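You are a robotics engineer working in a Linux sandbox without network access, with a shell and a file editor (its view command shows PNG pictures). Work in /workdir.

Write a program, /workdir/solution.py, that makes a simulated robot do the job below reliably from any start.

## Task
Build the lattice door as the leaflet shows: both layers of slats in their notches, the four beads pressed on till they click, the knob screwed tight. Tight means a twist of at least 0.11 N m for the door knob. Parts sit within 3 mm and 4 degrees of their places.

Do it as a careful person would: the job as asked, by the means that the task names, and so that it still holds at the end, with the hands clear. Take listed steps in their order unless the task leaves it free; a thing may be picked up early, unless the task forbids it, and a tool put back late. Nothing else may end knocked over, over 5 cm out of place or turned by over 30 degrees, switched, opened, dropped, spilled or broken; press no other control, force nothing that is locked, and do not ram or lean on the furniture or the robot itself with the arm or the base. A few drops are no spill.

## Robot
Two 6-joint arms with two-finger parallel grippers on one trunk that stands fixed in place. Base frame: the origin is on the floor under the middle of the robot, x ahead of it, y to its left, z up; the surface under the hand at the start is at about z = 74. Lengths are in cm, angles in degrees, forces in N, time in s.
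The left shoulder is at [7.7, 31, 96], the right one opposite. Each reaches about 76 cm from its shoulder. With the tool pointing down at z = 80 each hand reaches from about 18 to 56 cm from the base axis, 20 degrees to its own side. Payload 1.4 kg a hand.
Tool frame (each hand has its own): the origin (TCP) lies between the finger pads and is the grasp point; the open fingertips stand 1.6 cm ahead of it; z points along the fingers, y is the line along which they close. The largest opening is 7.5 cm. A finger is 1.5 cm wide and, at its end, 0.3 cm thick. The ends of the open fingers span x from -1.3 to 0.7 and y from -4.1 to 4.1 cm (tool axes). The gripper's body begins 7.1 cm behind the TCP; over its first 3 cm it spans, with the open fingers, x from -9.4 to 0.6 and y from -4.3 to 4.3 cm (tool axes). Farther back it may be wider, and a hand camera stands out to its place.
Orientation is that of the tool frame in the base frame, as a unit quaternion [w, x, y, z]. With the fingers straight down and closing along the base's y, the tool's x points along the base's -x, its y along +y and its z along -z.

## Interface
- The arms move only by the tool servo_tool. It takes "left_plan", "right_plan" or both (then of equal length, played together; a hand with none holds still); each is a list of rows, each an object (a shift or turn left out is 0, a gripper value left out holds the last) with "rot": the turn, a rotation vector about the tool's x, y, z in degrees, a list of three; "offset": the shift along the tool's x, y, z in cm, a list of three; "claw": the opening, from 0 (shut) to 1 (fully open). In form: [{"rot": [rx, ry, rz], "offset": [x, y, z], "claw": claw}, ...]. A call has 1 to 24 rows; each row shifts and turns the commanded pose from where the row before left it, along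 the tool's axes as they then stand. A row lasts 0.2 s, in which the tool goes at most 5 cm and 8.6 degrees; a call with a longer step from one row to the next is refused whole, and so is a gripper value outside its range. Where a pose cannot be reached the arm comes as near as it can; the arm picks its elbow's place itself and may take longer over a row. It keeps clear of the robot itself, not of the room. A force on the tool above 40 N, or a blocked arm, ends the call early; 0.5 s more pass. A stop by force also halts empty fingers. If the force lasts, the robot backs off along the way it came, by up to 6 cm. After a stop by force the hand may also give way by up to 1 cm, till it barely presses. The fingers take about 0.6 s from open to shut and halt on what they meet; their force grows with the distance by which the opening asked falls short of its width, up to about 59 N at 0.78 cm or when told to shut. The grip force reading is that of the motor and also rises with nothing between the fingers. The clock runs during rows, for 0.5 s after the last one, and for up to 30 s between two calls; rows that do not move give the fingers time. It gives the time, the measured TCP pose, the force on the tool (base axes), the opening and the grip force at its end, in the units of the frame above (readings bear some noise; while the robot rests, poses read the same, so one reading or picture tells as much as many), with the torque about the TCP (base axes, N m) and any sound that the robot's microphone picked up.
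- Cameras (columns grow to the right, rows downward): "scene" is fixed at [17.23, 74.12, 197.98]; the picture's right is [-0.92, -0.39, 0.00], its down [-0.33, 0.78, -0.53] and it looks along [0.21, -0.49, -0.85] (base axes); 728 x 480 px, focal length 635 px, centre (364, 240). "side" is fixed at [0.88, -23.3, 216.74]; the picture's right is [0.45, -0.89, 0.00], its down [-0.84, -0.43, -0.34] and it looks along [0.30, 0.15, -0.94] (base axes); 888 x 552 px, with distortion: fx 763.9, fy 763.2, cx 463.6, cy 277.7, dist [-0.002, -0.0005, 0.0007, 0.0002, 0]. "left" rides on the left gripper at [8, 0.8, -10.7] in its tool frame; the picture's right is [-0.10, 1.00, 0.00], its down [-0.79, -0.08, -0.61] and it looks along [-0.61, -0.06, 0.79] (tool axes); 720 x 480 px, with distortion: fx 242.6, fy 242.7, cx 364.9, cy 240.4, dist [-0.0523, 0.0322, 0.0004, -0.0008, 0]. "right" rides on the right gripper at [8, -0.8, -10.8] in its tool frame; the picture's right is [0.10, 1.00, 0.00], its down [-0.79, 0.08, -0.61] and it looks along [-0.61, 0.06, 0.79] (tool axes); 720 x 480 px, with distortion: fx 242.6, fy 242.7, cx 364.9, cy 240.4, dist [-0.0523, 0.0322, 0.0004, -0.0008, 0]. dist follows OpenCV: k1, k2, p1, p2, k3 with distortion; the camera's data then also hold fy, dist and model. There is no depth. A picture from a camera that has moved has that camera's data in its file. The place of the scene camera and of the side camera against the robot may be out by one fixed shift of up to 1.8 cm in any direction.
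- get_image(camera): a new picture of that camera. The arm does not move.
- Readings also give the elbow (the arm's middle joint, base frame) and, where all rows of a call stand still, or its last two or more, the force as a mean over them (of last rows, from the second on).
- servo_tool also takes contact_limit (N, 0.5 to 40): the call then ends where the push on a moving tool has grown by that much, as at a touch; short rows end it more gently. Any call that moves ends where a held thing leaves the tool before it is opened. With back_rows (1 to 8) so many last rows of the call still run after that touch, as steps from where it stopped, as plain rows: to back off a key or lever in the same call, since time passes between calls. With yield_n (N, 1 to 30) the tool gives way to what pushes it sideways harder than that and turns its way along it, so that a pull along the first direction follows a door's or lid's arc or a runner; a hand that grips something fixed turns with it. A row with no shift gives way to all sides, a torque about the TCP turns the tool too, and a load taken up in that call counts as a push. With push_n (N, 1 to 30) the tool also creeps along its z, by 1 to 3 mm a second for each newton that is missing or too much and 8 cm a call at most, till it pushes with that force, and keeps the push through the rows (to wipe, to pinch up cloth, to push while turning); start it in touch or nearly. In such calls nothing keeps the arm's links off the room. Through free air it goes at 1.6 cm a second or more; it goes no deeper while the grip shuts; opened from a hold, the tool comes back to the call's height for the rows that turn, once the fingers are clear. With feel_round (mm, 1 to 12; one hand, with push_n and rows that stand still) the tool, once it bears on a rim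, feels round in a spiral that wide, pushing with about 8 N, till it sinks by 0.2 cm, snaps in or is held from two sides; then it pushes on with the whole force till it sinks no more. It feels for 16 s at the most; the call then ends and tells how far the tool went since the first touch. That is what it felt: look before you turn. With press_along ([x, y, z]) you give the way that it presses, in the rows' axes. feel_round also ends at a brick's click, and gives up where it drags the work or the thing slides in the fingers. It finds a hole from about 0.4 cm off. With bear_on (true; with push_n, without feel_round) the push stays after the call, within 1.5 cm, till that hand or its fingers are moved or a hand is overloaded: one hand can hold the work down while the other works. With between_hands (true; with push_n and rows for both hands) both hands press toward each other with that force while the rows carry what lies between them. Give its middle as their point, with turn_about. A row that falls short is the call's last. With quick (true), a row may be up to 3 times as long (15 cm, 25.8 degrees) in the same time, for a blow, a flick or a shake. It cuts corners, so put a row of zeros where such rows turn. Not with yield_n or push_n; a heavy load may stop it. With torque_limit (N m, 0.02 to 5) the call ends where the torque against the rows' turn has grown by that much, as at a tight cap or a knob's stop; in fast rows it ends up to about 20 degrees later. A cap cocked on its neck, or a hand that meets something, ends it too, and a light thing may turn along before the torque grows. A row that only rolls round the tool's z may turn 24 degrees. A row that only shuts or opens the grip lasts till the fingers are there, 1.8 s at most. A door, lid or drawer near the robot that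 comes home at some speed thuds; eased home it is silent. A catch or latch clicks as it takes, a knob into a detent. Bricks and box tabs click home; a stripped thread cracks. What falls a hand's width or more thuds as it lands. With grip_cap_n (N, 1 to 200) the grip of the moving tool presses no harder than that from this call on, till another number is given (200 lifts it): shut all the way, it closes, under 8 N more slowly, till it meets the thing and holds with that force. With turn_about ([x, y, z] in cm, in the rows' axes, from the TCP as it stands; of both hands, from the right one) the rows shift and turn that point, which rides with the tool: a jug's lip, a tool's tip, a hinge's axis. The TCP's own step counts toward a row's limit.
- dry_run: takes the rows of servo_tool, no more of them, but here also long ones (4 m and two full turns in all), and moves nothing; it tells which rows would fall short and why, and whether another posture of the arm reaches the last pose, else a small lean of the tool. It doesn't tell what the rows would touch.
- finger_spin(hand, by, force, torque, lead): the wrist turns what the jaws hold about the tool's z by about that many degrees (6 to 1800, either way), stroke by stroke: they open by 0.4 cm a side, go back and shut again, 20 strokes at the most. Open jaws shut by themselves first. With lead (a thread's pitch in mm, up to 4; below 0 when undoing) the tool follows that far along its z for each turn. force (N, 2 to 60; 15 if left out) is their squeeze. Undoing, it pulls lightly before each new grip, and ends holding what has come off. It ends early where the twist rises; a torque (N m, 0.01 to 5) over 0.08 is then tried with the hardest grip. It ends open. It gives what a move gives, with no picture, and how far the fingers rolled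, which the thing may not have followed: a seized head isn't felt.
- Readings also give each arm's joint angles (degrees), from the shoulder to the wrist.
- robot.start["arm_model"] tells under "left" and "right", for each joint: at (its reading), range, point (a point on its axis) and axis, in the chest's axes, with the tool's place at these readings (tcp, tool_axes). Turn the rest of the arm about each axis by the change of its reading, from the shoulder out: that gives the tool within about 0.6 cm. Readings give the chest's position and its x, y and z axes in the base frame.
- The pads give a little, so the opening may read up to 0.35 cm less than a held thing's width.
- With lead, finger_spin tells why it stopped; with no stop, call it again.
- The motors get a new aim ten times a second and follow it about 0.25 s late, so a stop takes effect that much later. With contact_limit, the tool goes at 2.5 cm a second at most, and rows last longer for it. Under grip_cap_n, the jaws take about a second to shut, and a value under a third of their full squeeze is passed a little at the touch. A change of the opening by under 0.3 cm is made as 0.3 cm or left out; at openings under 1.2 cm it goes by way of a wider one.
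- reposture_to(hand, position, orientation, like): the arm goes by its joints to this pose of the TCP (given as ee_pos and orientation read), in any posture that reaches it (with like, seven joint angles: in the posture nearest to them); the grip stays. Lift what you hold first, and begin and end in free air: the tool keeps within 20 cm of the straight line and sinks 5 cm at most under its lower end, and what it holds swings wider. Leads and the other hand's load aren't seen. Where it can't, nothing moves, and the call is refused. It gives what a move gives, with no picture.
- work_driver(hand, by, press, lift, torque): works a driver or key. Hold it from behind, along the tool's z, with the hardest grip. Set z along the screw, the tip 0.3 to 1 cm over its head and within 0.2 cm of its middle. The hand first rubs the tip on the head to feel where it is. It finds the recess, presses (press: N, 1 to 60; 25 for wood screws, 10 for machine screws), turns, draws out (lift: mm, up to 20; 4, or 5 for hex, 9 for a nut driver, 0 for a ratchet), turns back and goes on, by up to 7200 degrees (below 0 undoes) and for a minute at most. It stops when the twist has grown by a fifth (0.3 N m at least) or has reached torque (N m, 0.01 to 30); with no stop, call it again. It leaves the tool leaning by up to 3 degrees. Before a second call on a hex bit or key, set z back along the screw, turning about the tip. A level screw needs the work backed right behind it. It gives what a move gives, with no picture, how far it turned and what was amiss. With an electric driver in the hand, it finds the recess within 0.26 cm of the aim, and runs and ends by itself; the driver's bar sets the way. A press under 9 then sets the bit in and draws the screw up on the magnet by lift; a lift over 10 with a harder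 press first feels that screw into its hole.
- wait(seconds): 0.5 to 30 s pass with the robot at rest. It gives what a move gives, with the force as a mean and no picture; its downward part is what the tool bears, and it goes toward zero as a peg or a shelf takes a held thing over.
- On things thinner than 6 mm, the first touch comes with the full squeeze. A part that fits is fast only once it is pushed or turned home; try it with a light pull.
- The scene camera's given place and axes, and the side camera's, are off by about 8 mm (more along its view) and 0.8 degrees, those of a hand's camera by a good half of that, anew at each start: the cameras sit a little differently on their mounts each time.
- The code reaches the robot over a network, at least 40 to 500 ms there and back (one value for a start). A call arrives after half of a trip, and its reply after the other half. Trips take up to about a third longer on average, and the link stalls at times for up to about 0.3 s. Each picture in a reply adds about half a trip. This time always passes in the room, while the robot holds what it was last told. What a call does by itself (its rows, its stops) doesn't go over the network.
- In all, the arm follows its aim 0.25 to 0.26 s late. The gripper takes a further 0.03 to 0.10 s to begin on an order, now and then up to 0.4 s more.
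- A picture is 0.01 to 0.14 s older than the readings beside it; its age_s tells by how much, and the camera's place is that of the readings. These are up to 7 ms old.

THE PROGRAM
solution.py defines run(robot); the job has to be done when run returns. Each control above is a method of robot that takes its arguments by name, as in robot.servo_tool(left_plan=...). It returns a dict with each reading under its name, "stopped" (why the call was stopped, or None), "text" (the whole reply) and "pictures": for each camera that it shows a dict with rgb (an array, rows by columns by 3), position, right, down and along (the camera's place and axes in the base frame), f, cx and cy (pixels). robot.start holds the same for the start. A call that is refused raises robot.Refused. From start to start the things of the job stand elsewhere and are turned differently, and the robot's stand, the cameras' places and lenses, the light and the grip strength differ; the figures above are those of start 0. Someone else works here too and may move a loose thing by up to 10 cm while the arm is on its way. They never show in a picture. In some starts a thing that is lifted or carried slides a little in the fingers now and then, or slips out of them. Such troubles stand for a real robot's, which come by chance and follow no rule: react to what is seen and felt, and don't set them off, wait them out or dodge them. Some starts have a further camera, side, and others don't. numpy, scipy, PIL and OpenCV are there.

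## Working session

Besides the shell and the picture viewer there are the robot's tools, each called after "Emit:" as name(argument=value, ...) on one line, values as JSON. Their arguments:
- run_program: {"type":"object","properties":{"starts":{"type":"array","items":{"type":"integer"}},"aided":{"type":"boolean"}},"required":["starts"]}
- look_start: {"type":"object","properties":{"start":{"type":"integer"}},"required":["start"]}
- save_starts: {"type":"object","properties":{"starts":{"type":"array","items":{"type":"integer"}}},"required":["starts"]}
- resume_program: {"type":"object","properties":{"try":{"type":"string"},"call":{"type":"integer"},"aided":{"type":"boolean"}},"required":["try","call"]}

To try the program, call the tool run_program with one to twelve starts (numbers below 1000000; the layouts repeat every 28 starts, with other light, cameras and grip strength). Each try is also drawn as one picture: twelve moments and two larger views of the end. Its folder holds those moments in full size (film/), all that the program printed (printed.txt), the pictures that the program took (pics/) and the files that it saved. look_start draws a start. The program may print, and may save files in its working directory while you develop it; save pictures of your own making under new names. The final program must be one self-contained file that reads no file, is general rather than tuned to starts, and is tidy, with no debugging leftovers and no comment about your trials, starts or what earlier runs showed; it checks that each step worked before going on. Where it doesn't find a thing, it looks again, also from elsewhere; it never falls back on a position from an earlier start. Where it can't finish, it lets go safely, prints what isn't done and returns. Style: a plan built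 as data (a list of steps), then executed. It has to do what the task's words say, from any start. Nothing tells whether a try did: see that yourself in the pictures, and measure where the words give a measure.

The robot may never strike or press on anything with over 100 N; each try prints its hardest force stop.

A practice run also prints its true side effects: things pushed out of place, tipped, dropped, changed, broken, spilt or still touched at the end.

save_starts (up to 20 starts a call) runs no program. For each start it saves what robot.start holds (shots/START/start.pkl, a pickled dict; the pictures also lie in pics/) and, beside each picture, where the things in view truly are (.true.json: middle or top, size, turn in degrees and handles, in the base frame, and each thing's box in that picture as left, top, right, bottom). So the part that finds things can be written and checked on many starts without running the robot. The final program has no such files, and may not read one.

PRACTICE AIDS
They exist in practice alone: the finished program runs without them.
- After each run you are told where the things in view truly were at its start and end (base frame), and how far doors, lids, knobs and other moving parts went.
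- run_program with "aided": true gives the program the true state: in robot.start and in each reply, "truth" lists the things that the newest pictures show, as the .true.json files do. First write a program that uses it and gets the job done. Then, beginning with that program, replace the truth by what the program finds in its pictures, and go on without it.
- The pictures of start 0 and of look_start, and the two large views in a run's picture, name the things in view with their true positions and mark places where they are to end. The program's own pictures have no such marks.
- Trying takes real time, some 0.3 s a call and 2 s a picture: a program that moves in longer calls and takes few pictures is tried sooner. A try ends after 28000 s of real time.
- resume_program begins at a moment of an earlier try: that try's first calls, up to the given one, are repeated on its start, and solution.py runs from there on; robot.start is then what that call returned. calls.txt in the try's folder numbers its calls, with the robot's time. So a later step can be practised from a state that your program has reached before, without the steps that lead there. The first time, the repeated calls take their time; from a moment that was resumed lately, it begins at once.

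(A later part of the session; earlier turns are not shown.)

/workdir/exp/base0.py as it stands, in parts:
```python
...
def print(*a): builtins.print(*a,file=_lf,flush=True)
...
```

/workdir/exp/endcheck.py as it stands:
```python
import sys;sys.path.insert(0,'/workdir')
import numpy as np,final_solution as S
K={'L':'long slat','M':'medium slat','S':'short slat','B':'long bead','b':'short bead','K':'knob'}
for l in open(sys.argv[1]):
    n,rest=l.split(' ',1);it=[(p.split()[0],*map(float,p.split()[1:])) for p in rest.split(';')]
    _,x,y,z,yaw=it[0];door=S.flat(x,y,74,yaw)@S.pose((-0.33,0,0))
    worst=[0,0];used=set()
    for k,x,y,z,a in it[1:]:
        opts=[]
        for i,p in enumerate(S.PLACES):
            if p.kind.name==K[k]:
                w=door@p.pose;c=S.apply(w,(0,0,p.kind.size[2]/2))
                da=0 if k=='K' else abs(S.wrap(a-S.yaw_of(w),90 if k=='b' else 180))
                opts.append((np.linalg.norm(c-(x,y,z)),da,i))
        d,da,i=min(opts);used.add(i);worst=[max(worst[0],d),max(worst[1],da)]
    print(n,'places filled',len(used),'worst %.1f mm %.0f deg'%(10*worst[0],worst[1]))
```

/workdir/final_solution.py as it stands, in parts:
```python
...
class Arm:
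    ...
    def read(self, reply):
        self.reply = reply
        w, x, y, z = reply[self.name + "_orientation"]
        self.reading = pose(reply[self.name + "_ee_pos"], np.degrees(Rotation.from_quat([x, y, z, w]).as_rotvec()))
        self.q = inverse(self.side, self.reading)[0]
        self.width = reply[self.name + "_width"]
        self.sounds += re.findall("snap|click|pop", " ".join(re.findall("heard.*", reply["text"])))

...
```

View /workdir/runs/058_start369/film.png

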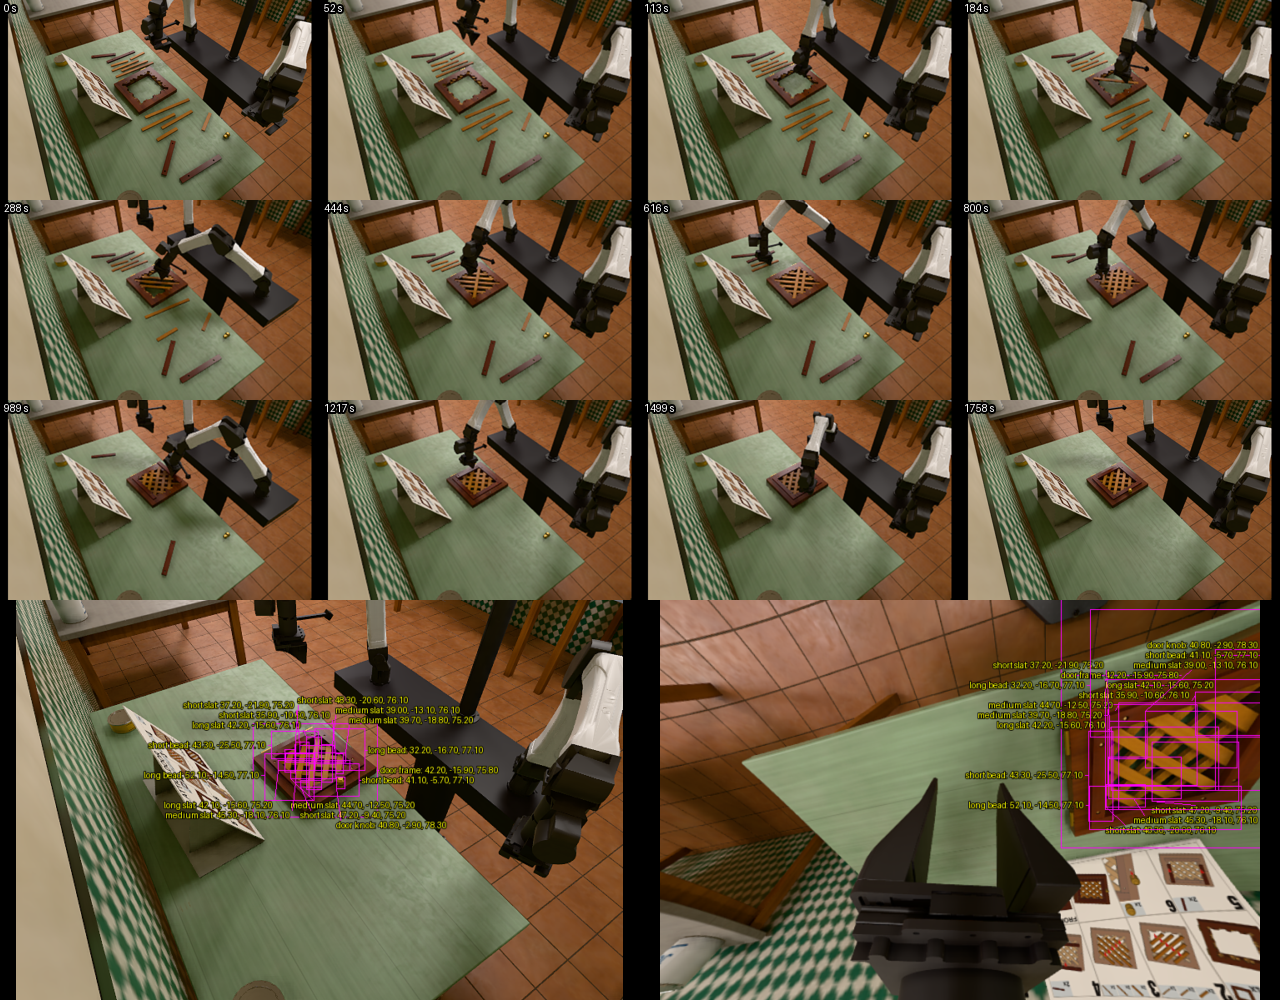

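Emit:
run_program(starts=[372,373,374,375,376,377,378,379,380,381,382,383])

```text
start 372: the program ran to its end; ended at 1342 s after 734 calls; force stops 0; side effects: none; picture: runs/059_start372/film.png
truly, at the start (base frame, cm): door frame middle [54.2, -4.4, 75.8], turned -89.0 degrees; long slat middle [56.0, 15.3, 74.4], turned -1.0 degrees; medium slat middle [50.0, 19.7, 74.4], turned 2.0 degrees; medium slat middle [54.0, 23.5, 74.4], turned 0.0 degrees; short slat middle [36.7, 27.9, 74.4], turned -94.0 degrees; short slat middle [73.7, 24.8, 74.4], turned 31.0 degrees; long slat middle [54.0, -22.4, 74.4], turned -2.0 degrees; medium slat middle [50.2, -28.8, 74.4], turned -4.0 degrees; medium slat middle [43.7, -33.7, 74.4], turned -3.0 degrees; short slat middle [46.6, -40.9, 74.4], turned 3.0 degrees; short slat middle [67.2, -38.5, 74.4], turned -18.0 degrees; long bead middle [53.0, 33.0, 74.5], turned 0.0 degrees; short bead middle [42.6, 46.0, 74.5], turned -81.0 degrees; long bead middle [49.4, -47.4, 74.5], turned -173.0 degrees; short bead middle [50.4, -60.1, 74.5], turned -58.0 degrees; door knob middle [56.2, 37.5, 75.2], turned -61.0 degrees
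truly, at the end (base frame, cm): door frame middle [44.3, -3.8, 75.8], turned -90.0 degrees; long slat middle [44.2, -3.5, 75.2], turned -45.0 degrees; medium slat middle [41.4, -0.7, 76.1], turned 45.0 degrees; medium slat middle [47.1, -0.7, 75.2], turned -45.0 degrees; short slat middle [49.9, 2.2, 75.2], turned 135.0 degrees; short slat middle [38.5, 2.1, 76.1], turned 45.0 degrees; long slat middle [44.3, -3.6, 76.1], turned 45.0 degrees; medium slat middle [47.1, -6.4, 76.1], turned 45.0 degrees; medium slat middle [41.5, -6.4, 75.2], turned -45.0 degrees; short slat middle [38.6, -9.2, 75.2], turned -45.0 degrees; short slat middle [50.0, -9.1, 76.1], turned 46.0 degrees; long bead middle [34.3, -3.6, 77.1], turned -90.0 degrees; short bead middle [44.2, 6.5, 77.1], turned -90.0 degrees; long bead middle [54.3, -3.5, 77.1], turned -90.0 degrees; short bead middle [44.3, -13.5, 77.1], turned -90.0 degrees; door knob middle [44.2, 9.3, 78.3], turned 13.0 degrees
The lattice door is built.

start 373: the program ran to its end; ended at 1415 s after 747 calls; force stops 0; side effects: none; picture: runs/059_start373/film.png
truly, at the start (base frame, cm): door frame middle [44.7, -4.6, 75.8], turned 88.0 degrees; long slat middle [47.3, 14.1, 74.4], turned 1.0 degrees; medium slat middle [39.3, 18.7, 74.4], turned 4.0 degrees; medium slat middle [44.6, 25.3, 74.4], turned -169.0 degrees; short slat middle [44.6, 50.3, 74.4], turned -46.0 degrees; short slat middle [46.4, 36.9, 74.4], turned -173.0 degrees; long slat middle [54.7, -24.4, 74.4], turned -2.0 degrees; medium slat middle [37.7, -31.4, 74.4], turned -178.0 degrees; medium slat middle [45.3, -42.0, 74.4], turned -173.0 degrees; short slat middle [27.5, -39.9, 74.4], turned 32.0 degrees; short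 slat middle [62.6, -34.8, 74.4], turned -156.0 degrees; long bead middle [43.4, 31.4, 74.5], turned 1.0 degrees; short bead middle [67.5, 31.6, 74.5], turned -105.0 degrees; long bead middle [60.6, -50.0, 74.5], turned 15.0 degrees; short bead middle [36.1, -52.3, 74.5], turned -71.0 degrees; door knob middle [28.1, 45.0, 75.2], turned 78.0 degrees
truly, at the end (base frame, cm): door frame middle [41.4, -4.2, 75.8], turned 87.0 degrees; long slat middle [41.4, -4.6, 75.2], turned -48.0 degrees; medium slat middle [38.6, -1.6, 76.1], turned 42.0 degrees; medium slat middle [44.4, -1.9, 75.2], turned 132.0 degrees; short slat middle [36.0, 1.4, 76.1], turned 42.0 degrees; short slat middle [47.4, 0.8, 75.2], turned 132.0 degrees; long slat middle [41.3, -4.6, 76.1], turned 42.0 degrees; medium slat middle [38.4, -7.2, 75.2], turned 132.0 degrees; medium slat middle [44.0, -7.6, 76.1], turned -138.0 degrees; short slat middle [35.4, -9.9, 75.2], turned -48.0 degrees; short slat middle [46.7, -10.6, 76.1], turned -138.0 degrees; long bead middle [31.4, -4.0, 77.1], turned -93.0 degrees; short bead middle [41.9, 5.4, 77.1], turned -93.0 degrees; long bead middle [51.4, -5.1, 77.1], turned 87.0 degrees; short bead middle [40.8, -14.6, 77.1], turned -93.0 degrees; door knob middle [40.7, -17.4, 78.3], turned -168.0 degrees
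The lattice door is built.

start 374: the program ran to its end; ended at 1333 s after 780 calls; force stops 0; side effects: none; picture: runs/059_start374/film.png
truly, at the start (base frame, cm): door frame middle [42.0, -3.1, 75.8], turned 90.0 degrees; long slat middle [39.9, 15.5, 74.4], turned -2.0 degrees; medium slat middle [43.6, 21.8, 74.4], turned -6.0 degrees; medium slat middle [53.6, 49.0, 74.4], turned -172.0 degrees; short slat middle [26.6, 30.0, 74.4], turned 112.0 degrees; short slat middle [53.2, 27.5, 74.4], turned 6.0 degrees; long slat middle [46.8, -22.4, 74.4], turned -4.0 degrees; medium slat middle [37.9, -27.5, 74.4], turned -1.0 degrees; medium slat middle [44.0, -33.5, 74.4], turned 0.0 degrees; short slat middle [42.9, -38.7, 74.4], turned 171.0 degrees; short slat middle [72.1, -28.4, 74.4], turned -84.0 degrees; long bead middle [46.6, 32.2, 74.5], turned 2.0 degrees; short bead middle [48.6, 38.6, 74.5], turned -86.0 degrees; long bead middle [42.6, -43.7, 74.5], turned -2.0 degrees; short bead middle [44.3, -55.2, 74.5], turned 70.0 degrees; door knob middle [36.5, 47.8, 75.2], turned 114.0 degrees
truly, at the end (base frame, cm): door frame middle [42.0, -3.1, 75.8], turned 90.0 degrees; long slat middle [41.9, -3.4, 75.2], turned -45.0 degrees; medium slat middle [44.8, -0.5, 75.2], turned -45.0 degrees; medium slat middle [39.1, -0.6, 76.1], turned -134.0 degrees; short slat middle [36.2, 2.2, 76.1], turned -135.0 degrees; short slat middle [47.6, 2.3, 75.2], turned -45.0 degrees; long slat middle [41.9, -3.4, 76.1], turned 45.0 degrees; medium slat middle [39.2, -6.2, 75.2], turned -44.0 degrees; medium slat middle [44.8, -6.2, 76.1], turned 45.0 degrees; short slat middle [36.3, -9.1, 75.2], turned 135.0 degrees; short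 slat middle [47.7, -9.1, 76.1], turned 45.0 degrees; long bead middle [32.0, -3.5, 77.1], turned -90.0 degrees; short bead middle [41.9, 6.6, 77.1], turned -90.0 degrees; long bead middle [52.0, -3.3, 77.1], turned 90.0 degrees; short bead middle [42.1, -13.4, 77.1], turned 91.0 degrees; door knob middle [42.1, -16.2, 78.3], turned 92.0 degrees
lay one lower short slat: the fingers do not come down beside the short slat
lay one upper short slat: the short slat has slid in the fingers
The lattice door is built.

start 375: the program ran to its end; ended at 1482 s after 722 calls; force stops 0; side effects: none; picture: runs/059_start375/film.png
truly, at the start (base frame, cm): door frame middle [39.3, -6.1, 75.8], turned -90.0 degrees; long slat middle [44.7, 14.5, 74.4], turned -3.0 degrees; medium slat middle [41.0, 19.0, 74.4], turned 0.0 degrees; medium slat middle [46.1, 23.3, 74.4], turned -6.0 degrees; short slat middle [41.2, 28.5, 74.4], turned 7.0 degrees; short slat middle [47.2, 47.7, 74.4], turned 138.0 degrees; long slat middle [43.7, -24.5, 74.4], turned 0.0 degrees; medium slat middle [38.3, -28.9, 74.4], turned -5.0 degrees; medium slat middle [34.3, -35.7, 74.4], turned -3.0 degrees; short slat middle [56.9, -37.2, 74.4], turned -69.0 degrees; short slat middle [44.4, -59.5, 74.4], turned 177.0 degrees; long bead middle [43.0, 33.0, 74.5], turned 0.0 degrees; short bead middle [50.4, 38.3, 74.5], turned -94.0 degrees; long bead middle [40.6, -42.3, 74.5], turned -4.0 degrees; short bead middle [45.8, -47.8, 74.5], turned -90.0 degrees; door knob middle [34.1, 45.9, 75.2], turned -40.0 degrees
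truly, at the end (base frame, cm): door frame middle [39.1, -6.2, 75.8], turned -89.0 degrees; long slat middle [39.1, -5.8, 75.2], turned -44.0 degrees; medium slat middle [36.3, -3.0, 76.1], turned -134.0 degrees; medium slat middle [41.9, -2.9, 75.2], turned -45.0 degrees; short slat middle [33.3, -0.3, 76.1], turned 45.0 degrees; short slat middle [44.7, -0.1, 75.2], turned 136.0 degrees; long slat middle [39.1, -5.9, 76.1], turned 46.0 degrees; medium slat middle [41.9, -8.7, 76.1], turned 46.0 degrees; medium slat middle [36.3, -8.7, 75.2], turned -44.0 degrees; short slat middle [33.6, -11.6, 75.2], turned 136.0 degrees; short slat middle [44.8, -11.5, 76.1], turned -134.0 degrees; long bead middle [29.1, -6.0, 77.1], turned -89.0 degrees; short bead middle [39.0, 4.1, 77.1], turned -90.0 degrees; long bead middle [49.1, -5.7, 77.1], turned 91.0 degrees; short bead middle [39.2, -15.9, 77.1], turned -89.0 degrees; door knob middle [39.0, 6.9, 78.3], turned -100.0 degrees
lay one upper long slat: the long slat has slid in the fingers
screw the knob tight: stopped in row 6 (left hand): the held thing left the tool; the commanded pose is now the measured one
The lattice door is built.

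start 376: the program ran to its end; ended at 1726 s after 827 calls; force stops 0; side effects: none; picture: runs/059_start376/film.png
truly, at the start (base frame, cm): door frame middle [46.7, -12.9, 75.8], turned 179.0 degrees; long slat middle [48.0, 4.5, 74.4], turned 0.0 degrees; medium slat middle [47.1, 10.0, 74.4], turned -1.0 degrees; medium slat middle [49.0, 13.5, 74.4], turned 0.0 degrees; short slat middle [39.4, 19.8, 74.4], turned 5.0 degrees; short slat middle [45.1, 40.8, 74.4], turned 127.0 degrees; long slat middle [50.3, -35.0, 74.4], turned -1.0 degrees; medium slat middle [50.0, -39.6, 74.4], turned 2.0 degrees; medium slat middle [49.0, -43.5, 74.4], turned 0.0 degrees; short slat middle [32.3, -49.0, 74.4], turned 101.0 degrees; short slat middle [62.4, -47.4, 74.4], turned -1.0 degrees; long bead middle [60.0, 19.3, 74.5], turned -8.0 degrees; short bead middle [45.5, 27.6, 74.5], turned -110.0 degrees; long bead middle [52.4, -52.5, 74.5], turned 3.0 degrees; short bead middle [47.4, -71.4, 74.5], turned 170.0 degrees; door knob middle [29.1, 8.1, 75.2], turned -114.0 degrees
truly, at the end (base frame, cm): door frame middle [38.7, -27.0, 75.8], turned -180.0 degrees; long slat middle [39.0, -27.0, 76.1], turned -45.0 degrees; medium slat middle [36.2, -29.8, 76.1], turned -45.0 degrees; medium slat middle [41.8, -24.1, 76.1], turned -45.0 degrees; short slat middle [33.4, -21.3, 75.2], turned 45.0 degrees; short slat middle [44.7, -21.3, 76.1], turned 135.0 degrees; long slat middle [39.0, -27.0, 75.2], turned 45.0 degrees; medium slat middle [36.2, -24.2, 75.2], turned 45.0 degrees; medium slat middle [41.8, -29.8, 75.2], turned 45.0 degrees; short slat middle [44.7, -32.7, 75.2], turned -135.0 degrees; short slat middle [33.4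, -32.7, 76.1], turned -45.0 degrees; long bead middle [39.0, -17.0, 77.1], turned 0.0 degrees; short bead middle [29.0, -27.0, 77.1], turned -180.0 degrees; long bead middle [39.0, -37.0, 77.1], turned 0.0 degrees; short bead middle [49.0, -27.0, 77.1], turned 0.0 degrees; door knob middle [51.8, -27.0, 78.3], turned 134.0 degrees
lay one upper long slat: the long slat has slid in the fingers
lay one upper medium slat: the medium slat has slid in the fingers
The lattice door is built.

start 377: the program ran to its end; ended at 1917 s after 1022 calls; force stops 0; side effects: none; picture: runs/059_start377/film.png
truly, at the start (base frame, cm): door frame middle [51.4, 0.9, 75.8], turned -94.0 degrees; long slat middle [56.7, 21.9, 74.4], turned -12.0 degrees; medium slat middle [32.4, 35.3, 74.4], turned 88.0 degrees; medium slat middle [56.6, 28.9, 74.4], turned 0.0 degrees; short slat middle [42.7, 33.7, 74.4], turned 1.0 degrees; short slat middle [59.5, 33.4, 74.4], turned -7.0 degrees; long slat middle [51.2, -17.9, 74.4], turned 3.0 degrees; medium slat middle [57.0, -23.3, 74.4], turned -3.0 degrees; medium slat middle [56.8, -27.9, 74.4], turned -4.0 degrees; short slat middle [40.0, -28.2, 74.4], turned -102.0 degrees; short slat middle [60.8, -33.1, 74.4], turned 9.0 degrees; long bead middle [53.0, 38.0, 74.5], turned 0.0 degrees; short bead middle [45.5, 54.8, 74.5], turned -175.0 degrees; long bead middle [51.1, -38.7, 74.5], turned 1.0 degrees; short bead middle [59.2, -54.4, 74.5], turned 140.0 degrees; door knob middle [61.1, 50.8, 75.2], turned 170.0 degrees
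truly, at the end (base frame, cm): door frame middle [43.8, 1.2, 75.8], turned -94.0 degrees; long slat middle [43.9, 1.5, 75.2], turned -49.0 degrees; medium slat middle [40.9, -1.1, 75.2], turned -49.0 degrees; medium slat middle [46.8, 4.3, 75.2], turned -49.0 degrees; short slat middle [38.6, 7.5, 76.1], turned 42.0 degrees; short slat middle [49.9, 6.9, 75.2], turned -49.0 degrees; long slat middle [43.8, 1.5, 76.1], turned 42.0 degrees; medium slat middle [46.5, -1.5, 76.1], turned 41.0 degrees; medium slat middle [41.2, 4.5, 76.1], turned 42.0 degrees; short slat middle [37.8, -3.7, 75.2], turned 131.0 degrees; short slat middle [49.2, -4.4, 76.1], turned 42.0 degrees; long bead middle [33.9, 2.2, 77.1], turned -94.0 degrees; short bead middle [44.5, 11.5, 77.1], turned 87.0 degrees; long bead middle [53.8, 0.9, 77.1], turned 87.0 degrees; short bead middle [43.2, -8.4, 77.1], turned 87.0 degrees; door knob middle [44.6, 14.3, 78.3], turned 44.0 degrees
lay one upper medium slat: stopped in row 7 (right hand): the held thing left the tool; the commanded pose is now the measured one
lay one upper medium slat: stopped in row 6 (right hand): the held thing left the tool; the commanded pose is now the measured one
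press on one short bead: the short bead has slid in the fingers
screw the knob tight: stopped in row 6 (left hand): the held thing left the tool; the commanded pose is now the measured one
The lattice door is built.

start 378: the program ran to its end; ended at 1271 s after 713 calls; force stops 0; side effects: none; picture: runs/059_start378/film.png
truly, at the start (base frame, cm): door frame middle [44.1, -3.7, 75.8], turned -88.0 degrees; long slat middle [43.0, 14.5, 74.4], turned 0.0 degrees; medium slat middle [41.7, 19.9, 74.4], turned 1.0 degrees; medium slat middle [44.0, 23.5, 74.4], turned 0.0 degrees; short slat middle [35.5, 28.2, 74.4], turned -4.0 degrees; short slat middle [65.2, 38.0, 74.4], turned -173.0 degrees; long slat middle [47.5, -23.3, 74.4], turned -7.0 degrees; medium slat middle [39.9, -30.3, 74.4], turned -8.0 degrees; medium slat middle [52.6, -56.5, 74.4], turned 174.0 degrees; short slat middle [35.5, -43.5, 74.4], turned 69.0 degrees; short slat middle [26.0, -17.1, 74.4], turned -94.0 degrees; long bead middle [43.0, 33.0, 74.5], turned 0.0 degrees; short bead middle [35.0, 49.5, 74.5], turned 62.0 degrees; long bead middle [63.8, -34.6, 74.5], turned 171.0 degrees; short bead middle [58.7, -44.3, 74.5], turned -84.0 degrees; door knob middle [46.2, 38.3, 75.2], turned 160.0 degrees
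truly, at the end (base frame, cm): door frame middle [41.6, -3.5, 75.8], turned -88.0 degrees; long slat middle [41.5, -3.1, 75.2], turned -43.0 degrees; medium slat middle [38.6, -0.4, 76.1], turned 47.0 degrees; medium slat middle [44.3, -0.2, 75.2], turned -43.0 degrees; short slat middle [47.1, 2.7, 75.2], turned -44.0 degrees; short slat middle [35.7, 2.4, 76.1], turned -133.0 degrees; long slat middle [41.5, -3.2, 76.1], turned 47.0 degrees; medium slat middle [38.8, -6.0, 75.2], turned -43.0 degrees; medium slat middle [44.5, -5.9, 76.1], turned -134.0 degrees; short slat middle [36.1, -8.9, 75.2], turned 137.0 degrees; short slat middle [47.4, -8.6, 76.1], turned -133.0 degrees; long bead middle [31.6, -3.5, 77.1], turned -88.0 degrees; short bead middle [41.3, 6.8, 77.1], turned 92.0 degrees; long bead middle [51.6, -2.9, 77.1], turned -88.0 degrees; short bead middle [41.9, -13.2, 77.1], turned -89.0 degrees; door knob middle [41.2, 9.6, 78.3], turned -64.0 degrees
The lattice door is built.

start 379: the program ran to its end; ended at 1279 s after 739 calls; force stops 0; side effects: none; picture: runs/059_start379/film.png
truly, at the start (base frame, cm): door frame middle [34.3, 0.2, 75.8], turned -89.0 degrees; long slat middle [38.8, 17.6, 74.4], turned 1.0 degrees; medium slat middle [41.4, 24.3, 74.4], turned -1.0 degrees; medium slat middle [39.0, 28.5, 74.4], turned 0.0 degrees; short slat middle [22.9, 31.7, 74.4], turned 97.0 degrees; short slat middle [59.2, 32.2, 74.4], turned 173.0 degrees; long slat middle [30.2, -19.1, 74.4], turned -178.0 degrees; medium slat middle [36.4, -23.7, 74.4], turned 4.0 degrees; medium slat middle [34.1, -28.6, 74.4], turned -2.0 degrees; short slat middle [56.7, -50.8, 74.4], turned -27.0 degrees; short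 slat middle [52.4, -30.0, 74.4], turned 12.0 degrees; long bead middle [41.1, 39.3, 74.5], turned 177.0 degrees; short bead middle [33.2, 54.2, 74.5], turned 141.0 degrees; long bead middle [36.2, -38.3, 74.5], turned 0.0 degrees; short bead middle [43.4, -43.0, 74.5], turned -88.0 degrees; door knob middle [21.8, 43.4, 75.2], turned 179.0 degrees
truly, at the end (base frame, cm): door frame middle [38.2, 0.3, 75.8], turned -89.0 degrees; long slat middle [38.1, 0.7, 76.1], turned 46.0 degrees; medium slat middle [41.0, 3.6, 75.2], turned -44.0 degrees; medium slat middle [35.4, -2.2, 75.2], turned -44.0 degrees; short slat middle [44.0, -4.9, 76.1], turned 46.0 degrees; short slat middle [43.7, 6.5, 75.2], turned 136.0 degrees; long slat middle [38.2, 0.6, 75.2], turned -44.0 degrees; medium slat middle [41.1, -2.1, 76.1], turned 46.0 degrees; medium slat middle [35.3, 3.4, 76.1], turned 46.0 degrees; short slat middle [32.4, 6.2, 76.1], turned 46.0 degrees; short slat middle [32.6, -5.1, 75.2], turned -44.0 degrees; long bead middle [48.2, 0.8, 77.1], turned 91.0 degrees; short bead middle [38.0, 10.6, 77.1], turned 91.0 degrees; long bead middle [28.2, 0.5, 77.1], turned 91.0 degrees; short bead middle [38.4, -9.4, 77.1], turned -89.0 degrees; door knob middle [38.0, 13.4, 78.3], turned -37.0 degrees
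The lattice door is built.

start 380: the program ran to its end; ended at 2161 s after 1040 calls; force stops 0; side effects: none; picture: runs/059_start380/film.png
truly, at the start (base frame, cm): door frame middle [44.4, 4.3, 75.8], turned 95.0 degrees; long slat middle [52.3, 23.7, 74.4], turned 4.0 degrees; medium slat middle [59.2, 56.2, 74.4], turned -34.0 degrees; medium slat middle [57.9, 32.8, 74.4], turned 8.0 degrees; short slat middle [39.0, 36.7, 74.4], turned 4.0 degrees; short slat middle [27.6, 44.2, 74.4], turned 98.0 degrees; long slat middle [46.8, -14.0, 74.4], turned 2.0 degrees; medium slat middle [48.2, -18.0, 74.4], turned 0.0 degrees; medium slat middle [63.6, -24.4, 74.4], turned -164.0 degrees; short slat middle [43.2, -23.7, 74.4], turned 12.0 degrees; short slat middle [34.2, -33.2, 74.4], turned -41.0 degrees; long bead middle [49.3, 42.8, 74.5], turned -2.0 degrees; short bead middle [72.0, 41.0, 74.5], turned 78.0 degrees; long bead middle [46.6, -47.4, 74.5], turned -25.0 degrees; short bead middle [62.9, -32.8, 74.5], turned -98.0 degrees; door knob middle [37.1, 30.8, 75.2], turned 99.0 degrees
truly, at the end (base frame, cm): door frame middle [41.6, 3.9, 75.8], turned 96.0 degrees; long slat middle [41.6, 3.6, 75.2], turned -39.0 degrees; medium slat middle [38.5, 6.1, 76.1], turned 51.0 degrees; medium slat middle [44.1, 6.7, 75.2], turned -39.0 degrees; short slat middle [46.6, 9.9, 75.2], turned -39.0 degrees; short slat middle [35.3, 8.6, 76.1], turned 51.0 degrees; long slat middle [41.6, 3.5, 76.1], turned 51.0 degrees; medium slat middle [39.1, 0.4, 75.2], turned -39.0 degrees; medium slat middle [44.8, 1.0, 76.1], turned -129.0 degrees; short slat middle [47.9, -1.4, 76.1], turned 52.0 degrees; short slat middle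 [36.6, -2.6, 75.2], turned -39.0 degrees; long bead middle [51.6, 4.7, 77.1], turned -84.0 degrees; short bead middle [40.5, 13.5, 77.1], turned 96.0 degrees; long bead middle [31.7, 2.5, 77.1], turned 96.0 degrees; short bead middle [42.7, -6.3, 77.1], turned -83.0 degrees; door knob middle [43.0, -9.1, 78.3], turned 17.0 degrees
lay one upper long slat: the upper long slat does not lie in its notches
lay one upper long slat: the upper long slat does not lie in its notches
lay one upper medium slat: stopped in row 5 (right hand): the held thing left the tool; the commanded pose is now the measured one
lay one upper medium slat: the upper medium slat does not lie in its notches
press on one short bead: stopped in row 6 (right hand): the held thing left the tool; the commanded pose is now the measured one
screw the knob tight: stopped in row 6 (left hand): the held thing left the tool; the commanded pose is now the measured one
The lattice door is built.

start 381: the program ran to its end; ended at 1280 s after 757 calls; force stops 0; side effects: none; picture: runs/059_start381/film.png
truly, at the start (base frame, cm): door frame middle [45.4, 0.7, 75.8], turned -92.0 degrees; long slat middle [42.6, 18.7, 74.4], turned 2.0 degrees; medium slat middle [34.8, 22.7, 74.4], turned 0.0 degrees; medium slat middle [49.9, 27.9, 74.4], turned 3.0 degrees; short slat middle [30.0, 33.5, 74.4], turned -130.0 degrees; short slat middle [48.4, 32.1, 74.4], turned 2.0 degrees; long slat middle [40.8, -18.6, 74.4], turned -4.0 degrees; medium slat middle [55.1, -23.9, 74.4], turned -176.0 degrees; medium slat middle [43.1, -28.8, 74.4], turned -4.0 degrees; short slat middle [28.9, -33.8, 74.4], turned 179.0 degrees; short slat middle [52.9, -46.0, 74.4], turned -36.0 degrees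; long bead middle [56.9, 38.0, 74.5], turned 6.0 degrees; short bead middle [42.1, 47.7, 74.5], turned 114.0 degrees; long bead middle [67.9, -35.3, 74.5], turned -1.0 degrees; short bead middle [36.7, -39.0, 74.5], turned -85.0 degrees; door knob middle [43.8, 56.7, 75.2], turned 169.0 degrees
truly, at the end (base frame, cm): door frame middle [41.6, 0.5, 75.8], turned -91.0 degrees; long slat middle [41.6, 0.9, 76.1], turned 43.0 degrees; medium slat middle [38.8, 3.8, 76.1], turned 44.0 degrees; medium slat middle [44.5, 3.7, 75.2], turned -46.0 degrees; short slat middle [36.1, 6.7, 76.1], turned -136.0 degrees; short slat middle [47.4, 6.4, 75.2], turned -46.0 degrees; long slat middle [41.6, 0.9, 75.2], turned -46.0 degrees; medium slat middle [44.3, -2.0, 76.1], turned -136.0 degrees; medium slat middle [38.7, -1.8, 75.2], turned -46.0 degrees; short slat middle [35.8, -4.6, 75.2], turned 134.0 degrees; short slat middle [47.1, -4.9, 76.1], turned 43.0 degrees; long bead middle [31.6, 1.1, 77.1], turned -91.0 degrees; short bead middle [41.8, 10.9, 77.1], turned 88.0 degrees; long bead middle [51.6, 0.6, 77.1], turned 89.0 degrees; short bead middle [41.4, -9.1, 77.1], turned -91.0 degrees; door knob middle [41.9, 13.7, 78.3], turned -35.0 degrees
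lay one lower long slat: the fingers do not come down beside the long slat
lay one upper long slat: the long slat has slid in the fingers
The lattice door is built.

start 382: the program ran to its end; ended at 1266 s after 728 calls; force stops 0; side effects: none; picture: runs/059_start382/film.png
truly, at the start (base frame, cm): door frame middle [50.1, -13.8, 75.8], turned -92.0 degrees; long slat middle [51.5, 41.3, 74.4], turned -173.0 degrees; medium slat middle [43.7, 7.6, 74.4], turned -14.0 degrees; medium slat middle [45.5, 14.0, 74.4], turned -3.0 degrees; short slat middle [36.1, 33.4, 74.4], turned -22.0 degrees; short slat middle [56.0, 18.0, 74.4], turned 0.0 degrees; long slat middle [49.6, -33.9, 74.4], turned 3.0 degrees; medium slat middle [46.0, -39.0, 74.4], turned 0.0 degrees; medium slat middle [54.1, -42.5, 74.4], turned -180.0 degrees; short slat middle [38.4, -48.6, 74.4], turned -21.0 degrees; short slat middle [62.9, -47.5, 74.4], turned 7.0 degrees; long bead middle [51.3, 22.5, 74.5], turned 1.0 degrees; short bead middle [55.9, 32.3, 74.5], turned 90.0 degrees; long bead middle [56.8, -62.1, 74.5], turned 5.0 degrees; short bead middle [42.1, -55.7, 74.5], turned 88.0 degrees; door knob middle [30.0, 24.9, 75.2], turned -166.0 degrees
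truly, at the end (base frame, cm): door frame middle [42.5, -12.6, 75.8], turned -93.0 degrees; long slat middle [42.5, -12.2, 75.2], turned 132.0 degrees; medium slat middle [45.1, -15.3, 76.1], turned 42.0 degrees; medium slat middle [39.5, -15.0, 75.2], turned -48.0 degrees; short slat middle [37.1, -6.3, 76.1], turned 42.0 degrees; short slat middle [48.5, -6.9, 75.2], turned -48.0 degrees; long slat middle [42.4, -12.3, 76.1], turned 42.0 degrees; medium slat middle [45.5, -9.6, 75.2], turned -48.0 degrees; medium slat middle [39.7, -9.3, 76.1], turned -138.0 degrees; short slat middle [36.5, -17.6, 75.2], turned -48.0 degrees; short slat middle [47.8, -18.2, 76.1], turned 42.0 degrees; long bead middle [32.5, -11.8, 77.1], turned -93.0 degrees; short bead middle [43.0, -2.3, 77.1], turned 87.0 degrees; long bead middle [52.5, -12.8, 77.1], turned 87.0 degrees; short bead middle [42.0, -22.3, 77.1], turned 87.0 degrees; door knob middle [43.1, 0.5, 78.3], turned -178.0 degrees
lay one upper medium slat: the medium slat has slid in the fingers
The lattice door is built.

start 383: the program ran to its end; ended at 1539 s after 796 calls; force stops 0; side effects: none; picture: runs/059_start383/film.png
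truly, at the start (base frame, cm): door frame middle [46.3, -8.8, 75.8], turned -179.0 degrees; long slat middle [50.1, 12.5, 74.4], turned -5.0 degrees; medium slat middle [28.8, 3.7, 74.4], turned 90.0 degrees; medium slat middle [52.9, 18.4, 74.4], turned -3.0 degrees; short slat middle [30.7, 25.9, 74.4], turned 119.0 degrees; short slat middle [65.8, 23.7, 74.4], turned 0.0 degrees; long slat middle [45.9, -28.3, 74.4], turned 6.0 degrees; medium slat middle [48.7, -34.2, 74.4], turned 5.0 degrees; medium slat middle [66.7, -41.7, 74.4], turned 10.0 degrees; short slat middle [47.4, -40.9, 74.4], turned 0.0 degrees; short slat middle [65.8, -59.4, 74.4], turned 1.0 degrees; long bead middle [48.0, 28.0, 74.5], turned 0.0 degrees; short bead middle [61.4, 38.7, 74.5], turned 80.0 degrees; long bead middle [48.0, -48.0, 74.5], turned 0.0 degrees; short bead middle [50.3, -52.5, 74.5], turned -87.0 degrees; door knob middle [43.4, 23.7, 75.2], turned 173.0 degrees
truly, at the end (base frame, cm): door frame middle [36.8, -20.6, 75.8], turned -179.0 degrees; long slat middle [37.1, -20.6, 76.1], turned -44.0 degrees; medium slat middle [34.2, -17.8, 75.2], turned 46.0 degrees; medium slat middle [39.9, -17.7, 76.1], turned -44.0 degrees; short slat middle [31.4, -15.0, 75.2], turned 46.0 degrees; short slat middle [42.7, -14.9, 76.1], turned -44.0 degrees; long slat middle [37.1, -20.6, 75.2], turned 46.0 degrees; medium slat middle [40.0, -23.4, 75.2], turned 46.0 degrees; medium slat middle [34.3, -23.4, 76.1], turned -44.0 degrees; short slat middle [42.8, -26.1, 75.2], turned 46.0 degrees; short slat middle [31.5, -26.3, 76.1], turned -44.0 degrees; long bead middle [37.0, -10.6, 77.1], turned 1.0 degrees; short bead middle [27.1, -20.7, 77.1], turned 1.0 degrees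; long bead middle [37.2, -30.6, 77.1], turned 1.0 degrees; short bead middle [47.1, -20.5, 77.1], turned 1.0 degrees; door knob middle [49.9, -20.5, 78.3], turned -26.0 degrees
The lattice door is built.
```

```bash
cd /workdir; cat > exp/end059.txt <<'E'
372 F 44.3 -3.8 75.8 -90; L 44.2 -3.5 75.2 -45; M 41.4 -0.7 76.1 45; M 47.1 -0.7 75.2 -45; S 49.9 2.2 75.2 135; S 38.5 2.1 76.1 45; L 44.3 -3.6 76.1 45; M 47.1 -6.4 76.1 45; M 41.5 -6.4 75.2 -45; S 38.6 -9.2 75.2 -45; S 50.0 -9.1 76.1 46; B 34.3 -3.6 77.1 -90; b 44.2 6.5 77.1 -90; B 54.3 -3.5 77.1 -90; b 44.3 -13.5 77.1 -90; K 44.2 9.3 78.3 13
373 F 41.4 -4.2 75.8 87; L 41.4 -4.6 75.2 -48; M 38.6 -1.6 76.1 42; M 44.4 -1.9 75.2 132; S 36.0 1.4 76.1 42; S 47.4 0.8 75.2 132; L 41.3 -4.6 76.1 42; M 38.4 -7.2 75.2 132; M 44.0 -7.6 76.1 -138; S 35.4 -9.9 75.2 -48; S 46.7 -10.6 76.1 -138; B 31.4 -4.0 77.1 -93; b 41.9 5.4 77.1 -93; B 51.4 -5.1 77.1 87; b 40.8 -14.6 77.1 -93; K 40.7 -17.4 78.3 -168
374 F 42.0 -3.1 75.8 90; L 41.9 -3.4 75.2 -45; M 44.8 -0.5 75.2 -45; M 39.1 -0.6 76.1 -134; S 36.2 2.2 76.1 -135; S 47.6 2.3 75.2 -45; L 41.9 -3.4 76.1 45; M 39.2 -6.2 75.2 -44; M 44.8 -6.2 76.1 45; S 36.3 -9.1 75.2 135; S 47.7 -9.1 76.1 45; B 32.0 -3.5 77.1 -90; b 41.9 6.6 77.1 -90; B 52.0 -3.3 77.1 90; b 42.1 -13.4 77.1 91; K 42.1 -16.2 78.3 92
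375 F 39.1 -6.2 75.8 -89; L 39.1 -5.8 75.2 -44; M 36.3 -3.0 76.1 -134; M 41.9 -2.9 75.2 -45; S 33.3 -0.3 76.1 45; S 44.7 -0.1 75.2 136; L 39.1 -5.9 76.1 46; M 41.9 -8.7 76.1 46; M 36.3 -8.7 75.2 -44; S 33.6 -11.6 75.2 136; S 44.8 -11.5 76.1 -134; B 29.1 -6.0 77.1 -89; b 39.0 4.1 77.1 -90; B 49.1 -5.7 77.1 91; b 39.2 -15.9 77.1 -89; K 39.0 6.9 78.3 -100
376 F 38.7 -27.0 75.8 -180; L 39.0 -27.0 76.1 -45; M 36.2 -29.8 76.1 -45; M 41.8 -24.1 76.1 -45; S 33.4 -21.3 75.2 45; S 44.7 -21.3 76.1 135; L 39.0 -27.0 75.2 45; M 36.2 -24.2 75.2 45; M 41.8 -29.8 75.2 45; S 44.7 -32.7 75.2 -135; S 33.4 -32.7 76.1 -45; B 39.0 -17.0 77.1 0; b 29.0 -27.0 77.1 -180; B 39.0 -37.0 77.1 0; b 49.0 -27.0 77.1 0; K 51.8 -27.0 78.3 134
377 F 43.8 1.2 75.8 -94; L 43.9 1.5 75.2 -49; M 40.9 -1.1 75.2 -49; M 46.8 4.3 75.2 -49; S 38.6 7.5 76.1 42; S 49.9 6.9 75.2 -49; L 43.8 1.5 76.1 42; M 46.5 -1.5 76.1 41; M 41.2 4.5 76.1 42; S 37.8 -3.7 75.2 131; S 49.2 -4.4 76.1 42; B 33.9 2.2 77.1 -94; b 44.5 11.5 77.1 87; B 53.8 0.9 77.1 87; b 43.2 -8.4 77.1 87; K 44.6 14.3 78.3 44
378 F 41.6 -3.5 75.8 -88; L 41.5 -3.1 75.2 -43; M 38.6 -0.4 76.1 47; M 44.3 -0.2 75.2 -43; S 47.1 2.7 75.2 -44; S 35.7 2.4 76.1 -133; L 41.5 -3.2 76.1 47; M 38.8 -6.0 75.2 -43; M 44.5 -5.9 76.1 -134; S 36.1 -8.9 75.2 137; S 47.4 -8.6 76.1 -133; B 31.6 -3.5 77.1 -88; b 41.3 6.8 77.1 92; B 51.6 -2.9 77.1 -88; b 41.9 -13.2 77.1 -89; K 41.2 9.6 78.3 -64
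379 F 38.2 0.3 75.8 -89; L 38.1 0.7 76.1 46; M 41.0 3.6 75.2 -44; M 35.4 -2.2 75.2 -44; S 44.0 -4.9 76.1 46; S 43.7 6.5 75.2 136; L 38.2 0.6 75.2 -44; M 41.1 -2.1 76.1 46; M 35.3 3.4 76.1 46; S 32.4 6.2 76.1 46; S 32.6 -5.1 75.2 -44; B 48.2 0.8 77.1 91; b 38.0 10.6 77.1 91; B 28.2 0.5 77.1 91; b 38.4 -9.4 77.1 -89; K 38.0 13.4 78.3 -37
380 F 41.6 3.9 75.8 96; L 41.6 3.6 75.2 -39; M 38.5 6.1 76.1 51; M 44.1 6.7 75.2 -39; S 46.6 9.9 75.2 -39; S 35.3 8.6 76.1 51; L 41.6 3.5 76.1 51; M 39.1 0.4 75.2 -39; M 44.8 1.0 76.1 -129; S 47.9 -1.4 76.1 52; S 36.6 -2.6 75.2 -39; B 51.6 4.7 77.1 -84; b 40.5 13.5 77.1 96; B 31.7 2.5 77.1 96; b 42.7 -6.3 77.1 -83; K 43.0 -9.1 78.3 17
381 F 41.6 0.5 75.8 -91; L 41.6 0.9 76.1 43; M 38.8 3.8 76.1 44; M 44.5 3.7 75.2 -46; S 36.1 6.7 76.1 -136; S 47.4 6.4 75.2 -46; L 41.6 0.9 75.2 -46; M 44.3 -2.0 76.1 -136; M 38.7 -1.8 75.2 -46; S 35.8 -4.6 75.2 134; S 47.1 -4.9 76.1 43; B 31.6 1.1 77.1 -91; b 41.8 10.9 77.1 88; B 51.6 0.6 77.1 89; b 41.4 -9.1 77.1 -91; K 41.9 13.7 78.3 -35
382 F 42.5 -12.6 75.8 -93; L 42.5 -12.2 75.2 132; M 45.1 -15.3 76.1 42; M 39.5 -15.0 75.2 -48; S 37.1 -6.3 76.1 42; S 48.5 -6.9 75.2 -48; L 42.4 -12.3 76.1 42; M 45.5 -9.6 75.2 -48; M 39.7 -9.3 76.1 -138; S 36.5 -17.6 75.2 -48; S 47.8 -18.2 76.1 42; B 32.5 -11.8 77.1 -93; b 43.0 -2.3 77.1 87; B 52.5 -12.8 77.1 87; b 42.0 -22.3 77.1 87; K 43.1 0.5 78.3 -178
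383 F 36.8 -20.6 75.8 -179; L 37.1 -20.6 76.1 -44; M 34.2 -17.8 75.2 46; M 39.9 -17.7 76.1 -44; S 31.4 -15.0 75.2 46; S 42.7 -14.9 76.1 -44; L 37.1 -20.6 75.2 46; M 40.0 -23.4 75.2 46; M 34.3 -23.4 76.1 -44; S 42.8 -26.1 75.2 46; S 31.5 -26.3 76.1 -44; B 37.0 -10.6 77.1 1; b 27.1 -20.7 77.1 1; B 37.2 -30.6 77.1 1; b 47.1 -20.5 77.1 1; K 49.9 -20.5 78.3 -26
E
python3 exp/endcheck.py exp/end059.txt
cat runs/058_start*/printed.txt runs/059_start*/printed.txt | sed -E 's/^[^:]*: //; s/stopped in row [0-9]+ \((left|right) hand\): //; s/(upper |lower )?(long|medium|short) (slat|bead)/X/' | cut -c1-60 | sort | uniq -c
cmp solution.py runs/059_start383/solution.py && echo same
```

```text
372 places filled 15 worst 1.7 mm 1 deg
373 places filled 15 worst 1.4 mm 0 deg
374 places filled 15 worst 1.5 mm 1 deg
375 places filled 15 worst 1.4 mm 1 deg
376 places filled 15 worst 1.1 mm 0 deg
377 places filled 15 worst 1.8 mm 1 deg
378 places filled 15 worst 1.3 mm 1 deg
379 places filled 15 worst 1.4 mm 0 deg
380 places filled 15 worst 1.4 mm 1 deg
381 places filled 15 worst 1.6 mm 1 deg
382 places filled 15 worst 1.5 mm 0 deg
383 places filled 15 worst 1.4 mm 0 deg
     24 The lattice door is built.
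      1 the X does not click
      4 the X does not lie in its notches
     10 the X has slid in the fingers
      3 the fingers do not come down beside the X
      1 the fingers missed the X
      1 the force on the tool passed its limit at 40 N (the readings
     11 the held thing left the tool; the commanded pose is now the 
same
```

View /workdir/runs/059_start380/film.png

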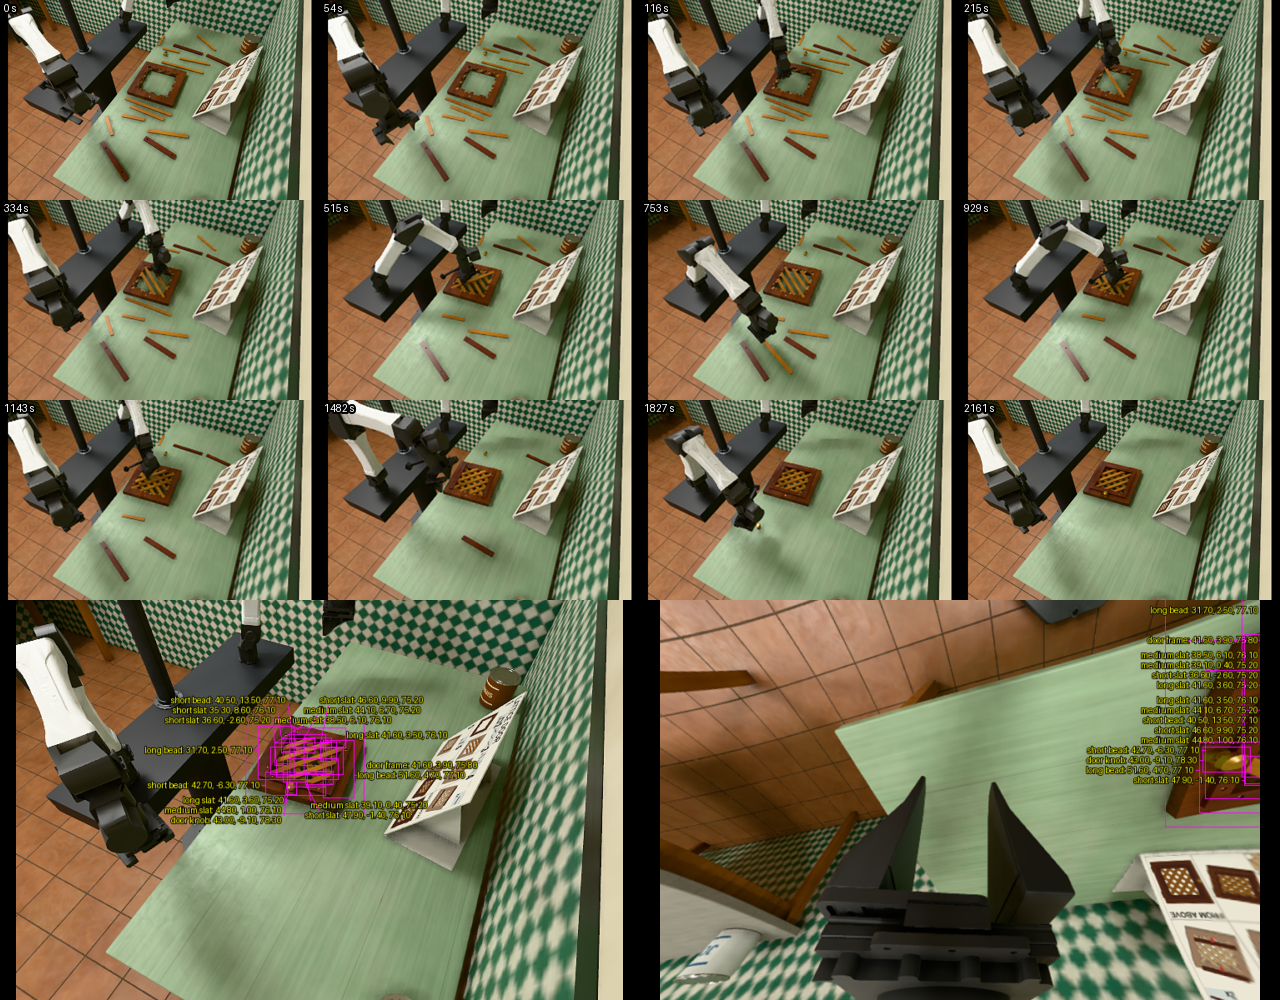

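```bash
cd /workdir; ls runs/059_start380/pics | grep png | wc -l; ls runs/059_start380/pics | grep png | sed -n 1,12p; grep -n get_image runs/059_start380/calls.txt | awk -F'[: ]' '{printf "%s@%s ", $2,$3}' | cut -c1-2600; echo; for r in runs/05[137]_start* runs/04[57]_start*; do [ -f $r/log.txt ] && grep -H CHECK $r/log.txt; done | wc -l
```

```text
211
000_left.png
000_right.png
000_scene.png
000_side.png
002_left.png
005_left.png
007_left.png
010_left.png
012_left.png
015_left.png
017_left.png
020_left.png
2@3.0 4@6.1 6@10.0 8@13.1 10@16.2 12@19.1 14@23.2 16@27.8 18@32.1 20@36.4 22@40.8 24@43.8 27@50.8 29@53.9 31@57.7 33@60.8 35@63.9 37@66.6 39@70.8 41@75.3 43@79.6 45@84.0 47@88.5 49@91.6 52@101.5 54@108.9 61@124.5 63@127.7 65@131.4 67@134.6 69@137.8 71@140.6 74@147.0 76@150.3 78@154.1 80@157.3 82@160.5 84@163.4 87@176.1 93@185.3 96@190.4 109@220.1 112@229.1 116@243.1 121@250.9 124@257.1 137@285.2 139@290.0 142@299.8 148@309.2 151@314.8 164@344.1 167@353.0 171@366.5 176@374.4 179@380.2 192@409.5 194@415.0 197@423.8 202@431.9 205@437.7 218@465.5 220@471.7 224@484.3 229@492.1 232@497.1 245@525.8 248@535.1 265@568.0 267@571.1 269@575.0 271@578.2 273@581.5 275@584.4 278@591.2 280@594.6 282@598.3 284@601.6 286@604.8 288@607.5 290@616.5 296@625.9 299@632.1 312@661.3 315@670.6 333@704.9 335@708.0 337@711.9 339@715.0 341@718.4 343@721.1 346@728.0 348@731.3 350@735.1 352@738.3 354@741.4 356@744.2 358@753.3 364@762.6 367@768.7 380@797.6 383@805.8 385@810.7 391@820.2 399@833.0 401@838.3 404@849.4 406@852.5 408@856.3 410@859.5 412@862.8 414@865.6 417@872.4 419@875.5 421@879.3 423@882.5 425@885.6 427@888.5 429@896.8 435@906.2 438@911.3 451@938.9 454@948.0 471@979.8 473@983.0 475@986.8 477@990.1 479@993.4 481@996.1 484@1002.9 486@1006.0 488@1009.8 490@1013.1 492@1016.3 494@1019.1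 496@1028.0 501@1035.9 504@1042.0 517@1070.2 520@1079.0 523@1089.2 529@1098.7 536@1111.6 542@1120.9 546@1130.7 559@1157.0 561@1161.8 564@1170.6 569@1178.7 572@1184.2 585@1212.3 588@1220.1 591@1229.2 596@1237.1 599@1243.2 612@1269.7 614@1273.4 617@1280.8 622@1288.6 625@1295.4 639@1329.4 648@1348.2 654@1357.4 657@1363.5 670@1393.2 680@1420.0 692@1437.6 694@1442.0 697@1453.0 699@1456.2 701@1460.1 703@1463.2 705@1466.5 707@1469.3 710@1476.0 712@1479.2 714@1482.9 716@1486.0 718@1489.2 720@1492.0 722@1499.7 728@1509.2 731@1515.0 745@1544.5 754@1566.1 760@1575.4 763@1582.1 776@1611.7 783@1631.0 796@1663.3 807@1681.9 809@1685.1 811@1688.8 813@1692.1 815@1695.2 817@1698.0 820@1704.8 822@1707.9 824@1711.7 826@1714.9 828@1718.2 830@1720.9 833@1738.8 846@1766.8 860@1803.3 872@1827.0 879@1842.2 

1012
```

```bash
cd /workdir; python3 - <<'E'
import glob,re,numpy as np
rows=[]
for f in sorted(glob.glob('runs/05[137]_start*/log.txt')+glob.glob('runs/04[57]_start*/log.txt')):
    name=''
    L=open(f).read().split('\n')
    for i,l in enumerate(L):
        if l.startswith('====='):name=' '.join(l.split()[1:4])
        if l.startswith('CHECK'):
            ends=re.findall(r'\((\d+), ([\d.]+)\)',l);a=[float(x) for x in re.findall(r'[\d.]+',l.split(']')[1])]
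            sc=min(float(m)*int(n)/max(int(n),15) for n,m in ends) if len(ends)==2 else 0
            nxt=[x for x in L[i+1:i+3] if x.startswith(('TRUE','truth'))]
            rows.append((sc,max(a),f.split('/')[1],name,l,nxt))
print(len(rows))
for r in sorted(rows)[:14]:print(r)
print()
for r in sorted(rows,key=lambda r:-r[1])[:10]:print(r)
E
```

```text
Traceback (most recent call last):
  File "<stdin>", line 9, in <module>
IndexError: list index out of range
```

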